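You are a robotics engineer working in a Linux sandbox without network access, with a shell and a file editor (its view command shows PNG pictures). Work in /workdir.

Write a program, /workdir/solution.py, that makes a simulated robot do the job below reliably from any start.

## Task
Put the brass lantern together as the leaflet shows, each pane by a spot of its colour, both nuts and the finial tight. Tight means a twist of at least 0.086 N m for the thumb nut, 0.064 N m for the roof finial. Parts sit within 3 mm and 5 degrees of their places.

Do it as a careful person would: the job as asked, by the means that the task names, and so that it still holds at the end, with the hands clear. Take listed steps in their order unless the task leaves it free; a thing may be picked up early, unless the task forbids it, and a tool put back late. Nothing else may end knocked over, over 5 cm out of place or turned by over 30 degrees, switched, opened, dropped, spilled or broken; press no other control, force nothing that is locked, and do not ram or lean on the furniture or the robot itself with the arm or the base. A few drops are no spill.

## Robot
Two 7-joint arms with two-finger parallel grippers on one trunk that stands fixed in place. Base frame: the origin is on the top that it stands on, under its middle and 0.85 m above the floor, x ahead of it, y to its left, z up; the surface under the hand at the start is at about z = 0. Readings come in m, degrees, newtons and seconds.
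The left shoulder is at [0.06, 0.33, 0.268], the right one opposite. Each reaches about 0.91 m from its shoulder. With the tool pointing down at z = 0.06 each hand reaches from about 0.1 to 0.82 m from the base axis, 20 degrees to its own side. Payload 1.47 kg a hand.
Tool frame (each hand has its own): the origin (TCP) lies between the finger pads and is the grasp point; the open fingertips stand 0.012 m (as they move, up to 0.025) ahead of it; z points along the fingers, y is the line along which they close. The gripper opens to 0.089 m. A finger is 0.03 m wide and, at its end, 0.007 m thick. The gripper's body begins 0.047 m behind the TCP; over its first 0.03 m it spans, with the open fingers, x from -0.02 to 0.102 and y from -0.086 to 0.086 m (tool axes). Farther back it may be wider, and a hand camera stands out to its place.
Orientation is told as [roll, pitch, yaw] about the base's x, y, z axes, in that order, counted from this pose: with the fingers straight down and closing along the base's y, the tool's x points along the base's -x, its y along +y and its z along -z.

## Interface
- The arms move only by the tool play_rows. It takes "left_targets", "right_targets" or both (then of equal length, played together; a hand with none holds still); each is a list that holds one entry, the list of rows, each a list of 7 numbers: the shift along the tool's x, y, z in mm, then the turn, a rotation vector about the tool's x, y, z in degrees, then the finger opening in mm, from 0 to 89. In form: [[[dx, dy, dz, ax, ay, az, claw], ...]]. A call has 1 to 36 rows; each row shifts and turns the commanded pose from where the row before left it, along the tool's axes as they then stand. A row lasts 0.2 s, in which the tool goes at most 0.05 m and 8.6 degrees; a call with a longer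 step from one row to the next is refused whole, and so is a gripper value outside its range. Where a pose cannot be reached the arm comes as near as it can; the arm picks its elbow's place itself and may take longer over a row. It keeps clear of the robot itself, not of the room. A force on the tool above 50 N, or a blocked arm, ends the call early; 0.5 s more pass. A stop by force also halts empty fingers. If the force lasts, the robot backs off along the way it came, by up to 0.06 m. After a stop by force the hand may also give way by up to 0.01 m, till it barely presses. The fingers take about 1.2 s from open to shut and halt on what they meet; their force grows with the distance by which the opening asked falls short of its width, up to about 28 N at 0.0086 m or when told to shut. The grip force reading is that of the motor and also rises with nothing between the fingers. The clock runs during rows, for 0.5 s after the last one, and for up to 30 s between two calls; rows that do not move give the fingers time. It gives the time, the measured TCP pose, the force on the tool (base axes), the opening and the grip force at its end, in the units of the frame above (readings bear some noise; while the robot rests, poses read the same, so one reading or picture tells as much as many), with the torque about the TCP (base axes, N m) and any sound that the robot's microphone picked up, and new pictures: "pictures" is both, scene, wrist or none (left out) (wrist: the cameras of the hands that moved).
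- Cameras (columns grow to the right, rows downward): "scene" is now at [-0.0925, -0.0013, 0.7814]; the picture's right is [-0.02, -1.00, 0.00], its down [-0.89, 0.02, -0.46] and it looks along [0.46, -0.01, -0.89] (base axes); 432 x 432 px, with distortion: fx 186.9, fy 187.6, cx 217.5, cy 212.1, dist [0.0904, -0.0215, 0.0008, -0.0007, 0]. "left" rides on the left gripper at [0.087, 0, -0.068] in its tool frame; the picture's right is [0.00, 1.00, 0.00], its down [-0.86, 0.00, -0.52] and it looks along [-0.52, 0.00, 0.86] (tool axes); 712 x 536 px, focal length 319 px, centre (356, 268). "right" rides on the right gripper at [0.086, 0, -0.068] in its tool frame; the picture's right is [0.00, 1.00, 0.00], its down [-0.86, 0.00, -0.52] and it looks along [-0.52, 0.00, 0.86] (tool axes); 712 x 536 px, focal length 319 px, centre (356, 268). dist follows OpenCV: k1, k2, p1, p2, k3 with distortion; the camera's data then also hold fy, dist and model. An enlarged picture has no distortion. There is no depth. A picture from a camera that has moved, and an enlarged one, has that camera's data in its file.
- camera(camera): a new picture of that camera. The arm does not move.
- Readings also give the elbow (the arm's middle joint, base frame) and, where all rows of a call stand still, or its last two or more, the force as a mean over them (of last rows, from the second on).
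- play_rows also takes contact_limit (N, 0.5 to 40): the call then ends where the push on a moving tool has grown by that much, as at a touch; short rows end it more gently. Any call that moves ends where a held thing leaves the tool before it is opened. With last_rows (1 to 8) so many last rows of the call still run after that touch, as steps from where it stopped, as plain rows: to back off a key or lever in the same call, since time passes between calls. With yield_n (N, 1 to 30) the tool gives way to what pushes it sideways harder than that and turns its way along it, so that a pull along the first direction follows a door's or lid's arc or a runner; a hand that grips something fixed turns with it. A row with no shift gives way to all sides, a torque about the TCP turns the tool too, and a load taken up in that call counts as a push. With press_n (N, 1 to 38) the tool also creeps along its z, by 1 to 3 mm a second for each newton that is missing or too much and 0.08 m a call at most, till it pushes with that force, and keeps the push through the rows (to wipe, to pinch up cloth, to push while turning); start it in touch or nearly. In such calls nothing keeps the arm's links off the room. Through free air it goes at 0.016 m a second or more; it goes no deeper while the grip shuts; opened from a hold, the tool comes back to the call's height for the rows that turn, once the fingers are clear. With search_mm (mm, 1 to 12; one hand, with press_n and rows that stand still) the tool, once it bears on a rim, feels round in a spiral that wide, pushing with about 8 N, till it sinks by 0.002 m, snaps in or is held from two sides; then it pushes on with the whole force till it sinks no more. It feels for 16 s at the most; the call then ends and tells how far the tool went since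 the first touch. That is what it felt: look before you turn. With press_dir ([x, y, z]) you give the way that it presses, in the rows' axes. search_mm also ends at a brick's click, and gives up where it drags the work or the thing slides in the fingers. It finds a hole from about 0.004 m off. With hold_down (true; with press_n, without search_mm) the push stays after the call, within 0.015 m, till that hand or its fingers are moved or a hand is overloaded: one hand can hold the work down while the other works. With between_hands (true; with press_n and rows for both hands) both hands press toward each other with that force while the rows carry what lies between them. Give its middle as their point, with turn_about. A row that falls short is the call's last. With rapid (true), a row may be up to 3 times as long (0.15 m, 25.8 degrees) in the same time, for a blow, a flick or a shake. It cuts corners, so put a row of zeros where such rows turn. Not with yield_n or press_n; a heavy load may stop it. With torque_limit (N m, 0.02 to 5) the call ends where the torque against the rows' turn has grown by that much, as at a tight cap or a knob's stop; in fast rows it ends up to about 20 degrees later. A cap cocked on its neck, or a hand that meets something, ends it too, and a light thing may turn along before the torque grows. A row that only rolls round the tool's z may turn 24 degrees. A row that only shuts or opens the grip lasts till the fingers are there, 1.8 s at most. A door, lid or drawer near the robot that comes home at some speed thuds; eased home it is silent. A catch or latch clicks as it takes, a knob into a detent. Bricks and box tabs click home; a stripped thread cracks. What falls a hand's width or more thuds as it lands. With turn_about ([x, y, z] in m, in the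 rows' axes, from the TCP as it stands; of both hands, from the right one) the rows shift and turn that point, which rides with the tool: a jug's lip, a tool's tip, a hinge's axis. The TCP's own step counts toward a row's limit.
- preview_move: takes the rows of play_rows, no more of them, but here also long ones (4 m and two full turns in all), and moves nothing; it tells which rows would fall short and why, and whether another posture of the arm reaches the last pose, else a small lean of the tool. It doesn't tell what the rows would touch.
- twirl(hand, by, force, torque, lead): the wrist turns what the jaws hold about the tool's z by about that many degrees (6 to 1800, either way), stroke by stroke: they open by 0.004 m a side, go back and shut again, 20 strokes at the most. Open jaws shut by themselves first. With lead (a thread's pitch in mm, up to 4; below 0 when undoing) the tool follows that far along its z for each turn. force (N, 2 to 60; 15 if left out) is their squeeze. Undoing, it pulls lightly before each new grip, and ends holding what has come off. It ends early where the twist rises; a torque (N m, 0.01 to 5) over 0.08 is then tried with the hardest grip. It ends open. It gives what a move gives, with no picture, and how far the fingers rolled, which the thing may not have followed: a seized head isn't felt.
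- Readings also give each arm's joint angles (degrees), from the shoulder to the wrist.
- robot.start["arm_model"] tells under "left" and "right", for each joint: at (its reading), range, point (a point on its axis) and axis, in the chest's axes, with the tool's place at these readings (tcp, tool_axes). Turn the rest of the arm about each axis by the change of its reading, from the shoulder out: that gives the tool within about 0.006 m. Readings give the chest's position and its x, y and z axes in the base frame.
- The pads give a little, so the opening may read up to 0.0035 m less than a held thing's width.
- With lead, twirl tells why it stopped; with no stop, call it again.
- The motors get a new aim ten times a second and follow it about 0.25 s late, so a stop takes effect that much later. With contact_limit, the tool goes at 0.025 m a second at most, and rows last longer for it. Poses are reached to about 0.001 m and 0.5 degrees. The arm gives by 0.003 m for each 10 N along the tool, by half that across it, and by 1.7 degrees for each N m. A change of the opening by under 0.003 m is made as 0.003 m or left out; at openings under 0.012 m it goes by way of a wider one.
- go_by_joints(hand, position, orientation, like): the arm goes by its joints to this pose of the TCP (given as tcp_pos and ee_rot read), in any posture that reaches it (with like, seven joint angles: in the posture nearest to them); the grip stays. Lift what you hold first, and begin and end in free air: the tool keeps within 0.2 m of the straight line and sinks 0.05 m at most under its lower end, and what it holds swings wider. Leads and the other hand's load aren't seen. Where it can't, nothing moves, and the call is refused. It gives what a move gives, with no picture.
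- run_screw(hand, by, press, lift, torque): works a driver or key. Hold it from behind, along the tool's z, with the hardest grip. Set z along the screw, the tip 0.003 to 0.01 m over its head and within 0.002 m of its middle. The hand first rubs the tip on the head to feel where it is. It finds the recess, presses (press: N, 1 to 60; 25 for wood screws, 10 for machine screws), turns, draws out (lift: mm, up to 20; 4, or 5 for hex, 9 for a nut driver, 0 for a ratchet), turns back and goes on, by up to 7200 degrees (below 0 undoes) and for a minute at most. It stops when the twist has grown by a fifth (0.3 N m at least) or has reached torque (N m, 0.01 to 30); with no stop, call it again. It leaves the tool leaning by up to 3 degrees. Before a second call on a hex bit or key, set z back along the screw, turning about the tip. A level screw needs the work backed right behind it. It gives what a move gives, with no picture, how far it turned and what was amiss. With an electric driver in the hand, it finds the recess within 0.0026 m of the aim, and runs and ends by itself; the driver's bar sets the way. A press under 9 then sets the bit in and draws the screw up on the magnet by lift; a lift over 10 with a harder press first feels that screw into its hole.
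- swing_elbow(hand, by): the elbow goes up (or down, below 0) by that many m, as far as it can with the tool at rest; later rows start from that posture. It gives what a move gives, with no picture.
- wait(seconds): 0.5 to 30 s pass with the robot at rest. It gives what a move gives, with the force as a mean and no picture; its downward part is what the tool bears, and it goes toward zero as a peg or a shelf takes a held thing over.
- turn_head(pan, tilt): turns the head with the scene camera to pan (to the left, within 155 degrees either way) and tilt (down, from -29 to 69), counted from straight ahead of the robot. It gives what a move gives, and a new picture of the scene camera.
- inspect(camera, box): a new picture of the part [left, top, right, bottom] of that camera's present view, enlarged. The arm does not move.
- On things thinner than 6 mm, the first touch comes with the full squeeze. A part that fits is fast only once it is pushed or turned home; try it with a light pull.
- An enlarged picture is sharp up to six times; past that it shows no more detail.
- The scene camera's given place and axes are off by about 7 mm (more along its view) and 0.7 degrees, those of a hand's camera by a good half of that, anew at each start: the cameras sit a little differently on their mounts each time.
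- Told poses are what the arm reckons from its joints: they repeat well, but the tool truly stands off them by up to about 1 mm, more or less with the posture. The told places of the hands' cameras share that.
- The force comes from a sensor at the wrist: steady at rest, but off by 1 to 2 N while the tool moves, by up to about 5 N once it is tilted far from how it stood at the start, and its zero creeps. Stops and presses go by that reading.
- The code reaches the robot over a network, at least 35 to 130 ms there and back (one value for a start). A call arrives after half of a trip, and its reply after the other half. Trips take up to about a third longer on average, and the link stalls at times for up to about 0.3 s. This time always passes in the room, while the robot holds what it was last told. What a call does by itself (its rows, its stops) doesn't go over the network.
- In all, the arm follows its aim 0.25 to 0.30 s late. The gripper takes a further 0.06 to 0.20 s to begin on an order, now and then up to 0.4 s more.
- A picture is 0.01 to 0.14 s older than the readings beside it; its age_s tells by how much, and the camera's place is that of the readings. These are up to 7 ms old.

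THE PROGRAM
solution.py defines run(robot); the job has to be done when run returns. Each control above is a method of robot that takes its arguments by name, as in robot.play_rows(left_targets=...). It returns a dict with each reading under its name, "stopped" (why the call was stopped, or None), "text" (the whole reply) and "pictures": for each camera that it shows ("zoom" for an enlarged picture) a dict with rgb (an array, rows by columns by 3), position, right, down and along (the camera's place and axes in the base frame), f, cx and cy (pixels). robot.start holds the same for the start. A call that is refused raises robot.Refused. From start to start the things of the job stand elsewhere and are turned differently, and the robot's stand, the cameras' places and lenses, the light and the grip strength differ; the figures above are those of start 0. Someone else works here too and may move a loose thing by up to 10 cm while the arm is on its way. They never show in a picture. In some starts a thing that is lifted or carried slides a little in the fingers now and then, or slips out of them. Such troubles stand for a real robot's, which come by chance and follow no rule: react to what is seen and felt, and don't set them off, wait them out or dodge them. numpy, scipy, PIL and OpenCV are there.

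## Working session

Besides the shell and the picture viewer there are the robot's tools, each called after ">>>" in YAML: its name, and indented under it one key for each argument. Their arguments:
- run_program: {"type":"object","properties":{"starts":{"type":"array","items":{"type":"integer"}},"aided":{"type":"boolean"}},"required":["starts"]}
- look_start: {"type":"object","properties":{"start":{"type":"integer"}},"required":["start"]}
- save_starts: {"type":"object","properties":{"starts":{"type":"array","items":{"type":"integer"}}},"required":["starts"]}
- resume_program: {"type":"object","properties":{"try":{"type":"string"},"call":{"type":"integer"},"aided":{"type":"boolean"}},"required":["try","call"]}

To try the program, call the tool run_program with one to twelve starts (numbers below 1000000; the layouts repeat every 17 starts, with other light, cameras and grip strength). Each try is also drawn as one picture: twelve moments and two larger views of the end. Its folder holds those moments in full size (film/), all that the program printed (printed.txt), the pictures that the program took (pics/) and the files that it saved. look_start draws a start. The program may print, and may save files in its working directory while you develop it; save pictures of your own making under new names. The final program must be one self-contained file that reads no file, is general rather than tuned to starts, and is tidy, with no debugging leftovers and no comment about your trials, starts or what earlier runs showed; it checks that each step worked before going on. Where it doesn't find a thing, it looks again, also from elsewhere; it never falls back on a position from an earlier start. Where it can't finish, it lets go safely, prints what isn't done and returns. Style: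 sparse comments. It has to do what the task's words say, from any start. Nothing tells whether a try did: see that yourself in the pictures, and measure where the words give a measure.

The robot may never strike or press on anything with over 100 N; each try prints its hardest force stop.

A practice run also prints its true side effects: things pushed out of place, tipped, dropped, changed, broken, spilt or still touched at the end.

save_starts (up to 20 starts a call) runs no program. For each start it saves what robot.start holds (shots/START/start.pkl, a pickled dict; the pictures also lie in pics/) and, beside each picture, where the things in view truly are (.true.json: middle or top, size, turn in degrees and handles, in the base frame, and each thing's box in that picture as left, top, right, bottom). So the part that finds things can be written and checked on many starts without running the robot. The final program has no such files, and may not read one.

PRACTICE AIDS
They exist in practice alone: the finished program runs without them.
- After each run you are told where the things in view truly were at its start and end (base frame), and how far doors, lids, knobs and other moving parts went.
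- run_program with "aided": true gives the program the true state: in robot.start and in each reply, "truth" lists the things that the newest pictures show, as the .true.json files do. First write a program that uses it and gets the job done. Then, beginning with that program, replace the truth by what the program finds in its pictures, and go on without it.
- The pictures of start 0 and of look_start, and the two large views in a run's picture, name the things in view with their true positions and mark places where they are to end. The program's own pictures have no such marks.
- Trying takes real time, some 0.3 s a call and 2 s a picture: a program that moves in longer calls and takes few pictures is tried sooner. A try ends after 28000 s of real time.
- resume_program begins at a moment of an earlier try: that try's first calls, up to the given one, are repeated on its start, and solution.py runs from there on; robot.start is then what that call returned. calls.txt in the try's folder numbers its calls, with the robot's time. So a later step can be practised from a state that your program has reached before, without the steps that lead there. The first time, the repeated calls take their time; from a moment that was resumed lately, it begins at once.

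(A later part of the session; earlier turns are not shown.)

>>> run_program:
  starts: [77,78,79,80,81,82,83,84]

```text
start 77: the program ran to its end; ended at 2507 s after 1005 calls; force stops 0; side effects: none; picture: runs/047_start77/film.png
truly, at the start (base frame, m): lantern base middle [0.224, 0.023, 0.075], turned -176.0 degrees; candle cup middle [0.443, -0.136, 0.016], turned 96.0 degrees; short candle middle [0.212, 0.2, 0.037], turned -90.0 degrees; lantern column middle [0.207, 0.345, 0.05], turned -90.0 degrees; lantern column middle [0.207, 0.3, 0.05], turned -90.0 degrees; lantern column middle [0.207, 0.255, 0.05], turned -90.0 degrees; lantern column middle [0.257, 0.345, 0.05], turned -90.0 degrees; lantern column middle [0.257, 0.3, 0.05], turned -90.0 degrees; lantern column middle [0.257, 0.255, 0.05], turned -90.0 degrees; slotted crown middle [0.332, 0.19, 0.024], turned -90.0 degrees; red pane middle [0.198, -0.195, 0.059], turned -90.0 degrees; green pane middle [0.238, -0.12, 0.059], turned -90.0 degrees; blue pane middle [0.278, -0.195, 0.059], turned -90.0 degrees; red pane middle [0.278, -0.12, 0.059], turned -90.0 degrees; green pane middle [0.238, -0.195, 0.059], turned -90.0 degrees; blue pane middle [0.198, -0.12, 0.059], turned -90.0 degrees
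truly, at the end (base frame, m): lantern base middle [0.293, 0.007, 0.075], turned -176.0 degrees; candle cup middle [0.293, 0.007, 0.04], turned -78.0 degrees; lantern column middle [0.227, 0.002, 0.065], turned 170.0 degrees; lantern column middle [0.256, 0.061, 0.065], turned 179.0 degrees; lantern column middle [0.265, -0.052, 0.065], turned -90.0 degrees; slotted crown middle [0.294, 0.007, 0.107], turned -56.0 degrees; green pane middle [0.243, 0.031, 0.075], turned 64.0 degrees; blue pane middle [0.246, -0.025, 0.075], turned -56.0 degrees; red pane middle [0.29, 0.064, 0.075], turned -176.0 degrees; lantern roof middle [0.294, 0.008, 0.148], turned 4.0 degrees; thumb nut middle [0.227, 0.002, 0.138], turned -162.0 degrees; thumb nut middle [0.359, 0.012, 0.138], turned -147.0 degrees; roof finial middle [0.294, 0.008, 0.198], turned -31.0 degrees
231 setback: the part slipped out of the fingers
389 setback: the part slipped out of the fingers
465 setback: the part slipped out of the fingers
808 setback: the nut is not where it was
854 setback: the part slipped out of the fingers
1005 the lantern is together

start 78: the program ran to its end; ended at 2211 s after 919 calls; force stops 0; side effects: none; picture: runs/047_start78/film.png
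truly, at the start (base frame, m): lantern base middle [0.233, 0.006, 0.075], turned -14.0 degrees; candle cup middle [0.212, 0.14, 0.024], turned -90.0 degrees; short candle middle [0.212, 0.2, 0.037], turned -90.0 degrees; lantern column middle [0.207, 0.345, 0.05], turned -90.0 degrees; lantern column middle [0.207, 0.3, 0.05], turned -90.0 degrees; lantern column middle [0.207, 0.255, 0.05], turned -90.0 degrees; lantern column middle [0.257, 0.345, 0.05], turned -90.0 degrees; lantern column middle [0.257, 0.3, 0.05], turned -90.0 degrees; lantern column middle [0.257, 0.255, 0.05], turned -90.0 degrees; slotted crown middle [0.332, 0.19, 0.024], turned -90.0 degrees; red pane middle [0.198, -0.195, 0.059], turned -90.0 degrees; green pane middle [0.238, -0.12, 0.059], turned -90.0 degrees; blue pane middle [0.278, -0.195, 0.059], turned -90.0 degrees; red pane middle [0.278, -0.12, 0.059], turned -90.0 degrees; green pane middle [0.238, -0.195, 0.059], turned -90.0 degrees; blue pane middle [0.198, -0.12, 0.059], turned -90.0 degrees
truly, at the end (base frame, m): lantern base middle [0.294, 0.009, 0.075], turned -16.0 degrees; candle cup middle [0.294, 0.009, 0.04], turned 151.0 degrees; short candle middle [0.293, 0.008, 0.057], turned 174.0 degrees; lantern column middle [0.342, 0.055, 0.066], turned -156.0 degrees; lantern column middle [0.23, 0.027, 0.066], turned -130.0 degrees; lantern column middle [0.279, 0.072, 0.066], turned 160.0 degrees; lantern column middle [0.247, -0.037, 0.066], turned 153.0 degrees; lantern column middle [0.357, -0.009, 0.066], turned 125.0 degrees; lantern column middle [0.31, -0.056, 0.066], turned 52.0 degrees; slotted crown middle [0.295, 0.009, 0.108], turned -76.0 degrees; green pane middle [0.256, 0.05, 0.075], turned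 44.0 degrees; blue pane middle [0.24, -0.004, 0.075], turned -76.0 degrees; red pane middle [0.279, -0.046, 0.075], turned 164.0 degrees; green pane middle [0.335, -0.033, 0.075], turned 44.0 degrees; lantern roof middle [0.295, 0.01, 0.15], turned -16.0 degrees; thumb nut middle [0.231, 0.027, 0.142], turned 96.0 degrees
180 setback: the part slipped out of the fingers
270 setback: the part slipped out of the fingers
307 setback: the part slipped out of the fingers
339 setback: the part slipped out of the fingers
700 setback: the nut is not tight
800 setback: the part slipped out of the fingers
919 the lantern is together

start 79: the program ran to its end; ended at 2684 s after 1078 calls; force stops 0; side effects: none; picture: runs/047_start79/film.png
truly, at the start (base frame, m): lantern base middle [0.428, -0.003, 0.073], turned -111.0 degrees; candle cup middle [0.263, 0.058, 0.024], turned -9.0 degrees; short candle middle [0.32, 0.363, 0.037], turned -19.0 degrees; lantern column middle [0.207, 0.345, 0.05], turned -90.0 degrees; lantern column middle [0.207, 0.3, 0.05], turned -90.0 degrees; lantern column middle [0.207, 0.255, 0.05], turned -90.0 degrees; lantern column middle [0.257, 0.345, 0.05], turned -90.0 degrees; lantern column middle [0.257, 0.3, 0.05], turned -90.0 degrees; lantern column middle [0.257, 0.255, 0.05], turned -90.0 degrees; slotted crown middle [0.332, 0.19, 0.024], turned -90.0 degrees; red pane middle [0.198, -0.195, 0.059], turned -90.0 degrees; green pane middle [0.238, -0.12, 0.059], turned -90.0 degrees; blue pane middle [0.278, -0.195, 0.059], turned -90.0 degrees; red pane middle [0.278, -0.12, 0.059], turned -90.0 degrees; green pane middle [0.238, -0.195, 0.059], turned -90.0 degrees; blue pane middle [0.198, -0.12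, 0.059], turned -90.0 degrees
truly, at the end (base frame, m): lantern base middle [0.293, 0.006, 0.075], turned -115.0 degrees; candle cup middle [0.293, 0.006, 0.04], turned -63.0 degrees; short candle middle [0.293, 0.006, 0.057], turned 166.0 degrees; lantern column middle [0.256, 0.06, 0.065], turned -153.0 degrees; lantern column middle [0.227, 0.001, 0.065], turned -97.0 degrees; slotted crown middle [0.293, 0.006, 0.107], turned -115.0 degrees; green pane middle [0.246, -0.027, 0.075], turned -55.0 degrees; red pane middle [0.241, 0.03, 0.075], turned 65.0 degrees; lantern roof middle [0.293, 0.007, 0.148], turned 65.0 degrees; thumb nut middle [0.265, -0.054, 0.138], turned -152.0 degrees; thumb nut middle [0.321, 0.065, 0.138], turned -147.0 degrees; roof finial middle [0.293, 0.007, 0.198], turned 133.0 degrees
119 setback: the cup is not where it was
294 setback: the part slipped out of the fingers
325 setback: the column is not where it was
356 setback: there is no way to take the column
777 setback: the part slipped out of the fingers
860 setback: the part slipped out of the fingers
1078 the lantern is together

start 80: the program ran to its end; ended at 1957 s after 771 calls; force stops 0; side effects: none; picture: runs/047_start80/film.png
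truly, at the start (base frame, m): lantern base middle [0.404, -0.09, 0.075], turned -172.0 degrees; candle cup middle [0.23, -0.131, 0.024], turned -44.0 degrees; short candle middle [0.316, 0.213, 0.037], turned 175.0 degrees; lantern column middle [0.207, 0.245, 0.05], turned -90.0 degrees; lantern column middle [0.207, 0.2, 0.05], turned -90.0 degrees; lantern column middle [0.207, 0.155, 0.05], turned -90.0 degrees; lantern column middle [0.257, 0.245, 0.05], turned -90.0 degrees; lantern column middle [0.257, 0.2, 0.05], turned -90.0 degrees; lantern column middle [0.257, 0.155, 0.05], turned -90.0 degrees; slotted crown middle [0.332, 0.09, 0.024], turned -90.0 degrees; red pane middle [0.198, -0.295, 0.059], turned -90.0 degrees; green pane middle [0.238, -0.22, 0.059], turned -90.0 degrees; blue pane middle [0.278, -0.295, 0.059], turned -90.0 degrees; red pane middle [0.278, -0.22, 0.059], turned -90.0 degrees; green pane middle [0.238, -0.295, 0.059], turned -90.0 degrees; blue pane middle [0.198, -0.22, 0.059], turned -90.0 degrees
truly, at the end (base frame, m): lantern base middle [0.292, -0.09, 0.075], turned -171.0 degrees; lantern column middle [0.227, -0.1, 0.065], turned 32.0 degrees; slotted crown middle [0.293, -0.09, 0.107], turned 129.0 degrees; green pane middle [0.239, -0.069, 0.075], turned 69.0 degrees; blue pane middle [0.248, -0.125, 0.075], turned 128.0 degrees; lantern roof middle [0.293, -0.089, 0.148], turned -171.0 degrees; thumb nut middle [0.357, -0.08, 0.138], turned 69.0 degrees; thumb nut middle [0.227, -0.1, 0.138], turned 80.0 degrees; roof finial middle [0.293, -0.089, 0.198], turned -84.0 degrees
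771 the lantern is together

start 81: the program ran to its end; ended at 2064 s after 784 calls; force stops 0; side effects: none; picture: runs/047_start81/film.png
truly, at the start (base frame, m): lantern base middle [0.229, -0.11, 0.075], turned -2.0 degrees; candle cup middle [0.407, -0.124, 0.024], turned -78.0 degrees; short candle middle [0.306, 0.321, 0.011], turned -180.0 degrees; lantern column middle [0.207, 0.245, 0.05], turned -90.0 degrees; lantern column middle [0.207, 0.2, 0.05], turned -90.0 degrees; lantern column middle [0.207, 0.155, 0.05], turned -90.0 degrees; lantern column middle [0.257, 0.245, 0.05], turned -90.0 degrees; lantern column middle [0.257, 0.2, 0.05], turned -90.0 degrees; lantern column middle [0.257, 0.155, 0.05], turned -90.0 degrees; slotted crown middle [0.332, 0.09, 0.024], turned -90.0 degrees; red pane middle [0.198, -0.295, 0.059], turned -90.0 degrees; green pane middle [0.238, -0.22, 0.059], turned -90.0 degrees; blue pane middle [0.278, -0.295, 0.059], turned -90.0 degrees; red pane middle [0.278, -0.22, 0.059], turned -90.0 degrees; green pane middle [0.238, -0.295, 0.059], turned -90.0 degrees; blue pane middle [0.198, -0.22, 0.059], turned -90.0 degrees
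truly, at the end (base frame, m): lantern base middle [0.291, -0.09, 0.075], turned -2.0 degrees; candle cup middle [0.29, -0.09, 0.04], turned 37.0 degrees; lantern column middle [0.225, -0.088, 0.065], turned 13.0 degrees; lantern column middle [0.26, -0.032, 0.065], turned -92.0 degrees; slotted crown middle [0.291, -0.09, 0.107], turned 178.0 degrees; green pane middle [0.243, -0.06, 0.075], turned -122.0 degrees; blue pane middle [0.241, -0.118, 0.075], turned -62.0 degrees; lantern roof middle [0.292, -0.092, 0.148], turned 178.0 degrees; thumb nut middle [0.225, -0.089, 0.138], turned 50.0 degrees; thumb nut middle [0.357, -0.092, 0.138], turned 53.0 degrees; roof finial middle [0.292, -0.092, 0.198], turned 51.0 degrees
784 the lantern is together

start 82: the program ran to its end; ended at 1908 s after 724 calls; force stops 0; side effects: none; picture: runs/047_start82/film.png
truly, at the start (base frame, m): lantern base middle [0.292, -0.085, 0.075], turned -90.0 degrees; candle cup middle [0.19, 0.037, 0.024], turned 122.0 degrees; short candle middle [0.361, 0.211, 0.037], turned 22.0 degrees; lantern column middle [0.207, 0.245, 0.05], turned -90.0 degrees; lantern column middle [0.207, 0.2, 0.05], turned -90.0 degrees; lantern column middle [0.207, 0.155, 0.05], turned -90.0 degrees; lantern column middle [0.257, 0.245, 0.05], turned -90.0 degrees; lantern column middle [0.257, 0.2, 0.05], turned -90.0 degrees; lantern column middle [0.257, 0.155, 0.05], turned -90.0 degrees; slotted crown middle [0.332, 0.09, 0.024], turned -90.0 degrees; red pane middle [0.198, -0.295, 0.059], turned -90.0 degrees; green pane middle [0.238, -0.22, 0.059], turned -90.0 degrees; blue pane middle [0.278, -0.295, 0.059], turned -90.0 degrees; red pane middle [0.278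, -0.22, 0.059], turned -90.0 degrees; green pane middle [0.238, -0.295, 0.059], turned -90.0 degrees; blue pane middle [0.198, -0.22, 0.059], turned -90.0 degrees
truly, at the end (base frame, m): lantern base middle [0.292, -0.085, 0.075], turned -90.0 degrees; short candle middle [0.292, -0.086, 0.057], turned 83.0 degrees; lantern column middle [0.235, -0.119, 0.065], turned 38.0 degrees; lantern column middle [0.235, -0.052, 0.065], turned 173.0 degrees; slotted crown middle [0.293, -0.085, 0.107], turned -151.0 degrees; blue pane middle [0.263, -0.036, 0.075], turned -151.0 degrees; red pane middle [0.234, -0.085, 0.075], turned -91.0 degrees; lantern roof middle [0.293, -0.085, 0.148], turned 90.0 degrees; thumb nut middle [0.292, -0.019, 0.138], turned -61.0 degrees; thumb nut middle [0.292, -0.151, 0.138], turned -124.0 degrees; roof finial middle [0.293, -0.085, 0.198], turned 179.0 degrees
449 setback: the part slipped out of the fingers
724 the lantern is together

start 83: the program ran to its end; ended at 1833 s after 696 calls; force stops 0; side effects: none; picture: runs/047_start83/film.png
truly, at the start (base frame, m): lantern base middle [0.292, 0.065, 0.075], turned -90.0 degrees; candle cup middle [0.32, -0.049, 0.024], turned 98.0 degrees; short candle middle [0.255, 0.451, 0.025], turned 74.0 degrees; lantern column middle [0.207, 0.395, 0.05], turned -90.0 degrees; lantern column middle [0.207, 0.35, 0.05], turned -90.0 degrees; lantern column middle [0.207, 0.305, 0.05], turned -90.0 degrees; lantern column middle [0.257, 0.395, 0.05], turned -90.0 degrees; lantern column middle [0.257, 0.35, 0.05], turned -90.0 degrees; lantern column middle [0.257, 0.305, 0.05], turned -90.0 degrees; slotted crown middle [0.332, 0.24, 0.024], turned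 -90.0 degrees; red pane middle [0.198, -0.145, 0.059], turned -90.0 degrees; green pane middle [0.238, -0.07, 0.059], turned -90.0 degrees; blue pane middle [0.278, -0.145, 0.059], turned -90.0 degrees; red pane middle [0.278, -0.07, 0.059], turned -90.0 degrees; green pane middle [0.238, -0.145, 0.059], turned -90.0 degrees; blue pane middle [0.198, -0.07, 0.059], turned -90.0 degrees
truly, at the end (base frame, m): lantern base middle [0.292, 0.065, 0.075], turned -90.0 degrees; candle cup middle [0.292, 0.064, 0.04], turned -49.0 degrees; short candle middle [0.292, 0.063, 0.057], turned -15.0 degrees; lantern column middle [0.235, 0.032, 0.065], turned -158.0 degrees; lantern column middle [0.349, 0.098, 0.065], turned 67.0 degrees; lantern column middle [0.235, 0.098, 0.065], turned -124.0 degrees; slotted crown middle [0.292, 0.065, 0.107], turned -30.0 degrees; red pane middle [0.235, 0.065, 0.075], turned -90.0 degrees; lantern roof middle [0.292, 0.065, 0.148], turned 89.0 degrees; thumb nut middle [0.292, -0.001, 0.138], turned 70.0 degrees; thumb nut middle [0.292, 0.131, 0.138], turned -16.0 degrees; roof finial middle [0.292, 0.065, 0.198], turned 106.0 degrees
696 the lantern is together

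start 84: the program ran to its end; ended at 2336 s after 914 calls; force stops 0; side effects: none; picture: runs/047_start84/film.png
truly, at the start (base frame, m): lantern base middle [0.382, -0.069, 0.075], turned -174.0 degrees; candle cup middle [0.182, 0.105, 0.024], turned -114.0 degrees; short candle middle [0.292, 0.299, 0.037], turned 97.0 degrees; lantern column middle [0.204, 0.264, 0.05], turned -90.0 degrees; lantern column middle [0.204, 0.219, 0.05], turned -90.0 degrees; lantern column middle [0.205, 0.174, 0.05], turned -90.0 degrees; lantern column middle [0.254, 0.264, 0.05], turned -90.0 degrees; lantern column middle [0.254, 0.219, 0.05], turned -90.0 degrees; lantern column middle [0.255, 0.174, 0.05], turned -90.0 degrees; slotted crown middle [0.33, 0.109, 0.024], turned -90.0 degrees; red pane middle [0.197, -0.276, 0.059], turned -90.0 degrees; green pane middle [0.237, -0.201, 0.059], turned -90.0 degrees; blue pane middle [0.277, -0.276, 0.059], turned -90.0 degrees; red pane middle [0.277, -0.201, 0.059], turned -90.0 degrees; green pane middle [0.237, -0.276, 0.059], turned -90.0 degrees; blue pane middle [0.197, -0.201, 0.059], turned -90.0 degrees
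truly, at the end (base frame, m): lantern base middle [0.29, -0.069, 0.075], turned -174.0 degrees; candle cup middle [0.289, -0.07, 0.04], turned -32.0 degrees; short candle middle [0.289, -0.071, 0.057], turned 70.0 degrees; lantern column middle [0.223, -0.076, 0.065], turned -159.0 degrees; lantern column middle [0.356, -0.063, 0.065], turned 133.0 degrees; lantern column middle [0.329, -0.122, 0.065], turned 104.0 degrees; lantern column middle [0.263, -0.13, 0.065], turned 4.0 degrees; lantern column middle [0.317, -0.01, 0.065], turned 18.0 degrees; lantern column middle [0.251, -0.015, 0.065], turned 133.0 degrees; slotted crown middle [0.29, -0.069, 0.107], turned 126.0 degrees; red pane middle [0.297, -0.126, 0.075], turned 6.0 degrees; green pane middle [0.238, -0.045, 0.075], turned 66.0 degrees; blue pane middle [0.336, -0.036, 0.075], turned -54.0 degrees; red pane middle [0.284, -0.012, 0.075], turned -174.0 degrees; green pane middle [0.342, -0.092, 0.075], turned 66.0 degrees; blue pane middle [0.244, -0.103, 0.075], turned -54.0 degrees
100 setback: the part slipped out of the fingers
281 setback: the part slipped out of the fingers
718 setback: the part slipped out of the fingers
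914 the lantern is together
```

```bash
cd /workdir; ls runs | tail -20; wc -l dev/*.py
```

```text
043_start38
044_start68
044_start69
044_start70
044_start71
044_start72
044_start73
044_start74
044_start75
044_start76
045_start68
046_start68
047_start77
047_start78
047_start79
047_start80
047_start81
047_start82
047_start83
047_start84
Racks: slot 5, rails 6 wide x 14 high x 50. Pane tapered 2.7x1.2 at BOTH ends (reversible). Pane slot in crown: +-1.5 mm in-plane.
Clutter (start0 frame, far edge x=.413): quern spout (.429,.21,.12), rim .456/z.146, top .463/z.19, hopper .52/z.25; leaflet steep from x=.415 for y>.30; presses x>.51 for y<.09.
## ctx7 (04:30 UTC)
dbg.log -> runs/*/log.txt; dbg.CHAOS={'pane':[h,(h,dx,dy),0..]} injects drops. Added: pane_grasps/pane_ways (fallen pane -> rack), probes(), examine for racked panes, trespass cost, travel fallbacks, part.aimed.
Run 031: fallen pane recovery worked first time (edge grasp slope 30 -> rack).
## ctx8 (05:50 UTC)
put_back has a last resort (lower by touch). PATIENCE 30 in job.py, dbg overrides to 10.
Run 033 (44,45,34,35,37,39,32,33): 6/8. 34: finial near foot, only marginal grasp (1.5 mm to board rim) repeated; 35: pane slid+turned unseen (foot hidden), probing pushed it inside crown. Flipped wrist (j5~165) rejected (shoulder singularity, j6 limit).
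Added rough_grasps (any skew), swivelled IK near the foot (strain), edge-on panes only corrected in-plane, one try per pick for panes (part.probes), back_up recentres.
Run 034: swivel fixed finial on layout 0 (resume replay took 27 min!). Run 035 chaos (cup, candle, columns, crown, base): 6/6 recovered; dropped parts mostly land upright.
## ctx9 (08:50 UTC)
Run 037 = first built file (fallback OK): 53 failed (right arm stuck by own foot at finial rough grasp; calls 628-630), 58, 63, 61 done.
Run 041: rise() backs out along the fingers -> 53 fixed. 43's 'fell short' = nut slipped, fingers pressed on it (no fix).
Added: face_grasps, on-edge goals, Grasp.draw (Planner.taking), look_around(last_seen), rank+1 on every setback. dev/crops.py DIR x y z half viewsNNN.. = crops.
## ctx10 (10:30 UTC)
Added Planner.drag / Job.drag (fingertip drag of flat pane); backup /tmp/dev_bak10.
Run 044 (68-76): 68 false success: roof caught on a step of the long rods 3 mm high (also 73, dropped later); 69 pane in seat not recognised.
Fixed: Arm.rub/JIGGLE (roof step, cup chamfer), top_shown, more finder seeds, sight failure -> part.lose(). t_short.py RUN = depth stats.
   232 dev/arm.py
    18 dev/build.py
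    11 dev/crops.py
     8 dev/data.py
    91 dev/dbg.py
    61 dev/dims.py
     4 dev/ed.py
   259 dev/find.py
   752 dev/job.py
    28 dev/kin0.py
    60 dev/lib0.py
    15 dev/mkstates.py
    13 dev/mont.py
   109 dev/parts.py
   284 dev/plan.py
    11 dev/show.py
    11 dev/t_c.py
    12 dev/t_c2.py
    25 dev/t_dbg.py
    42 dev/t_find.py
    16 dev/t_first.py
    13 dev/t_flip.py
    24 dev/t_into.py
    12 dev/t_m2.py
    19 dev/t_marks.py
     9 dev/t_mask.py
    13 dev/t_nut.py
    11 dev/t_nut2.py
    22 dev/t_pane.py
    14 dev/t_pane2.py
    18 dev/t_pane3.py
    27 dev/t_plan.py
    25 dev/t_prev.py
    26 dev/t_prev2.py
    26 dev/t_prev3.py
    14 dev/t_short.py
    37 dev/t_why.py
    21 dev/t_x.py
    16 dev/t_y.py
   312 dev/vis.py
  2721 total
```

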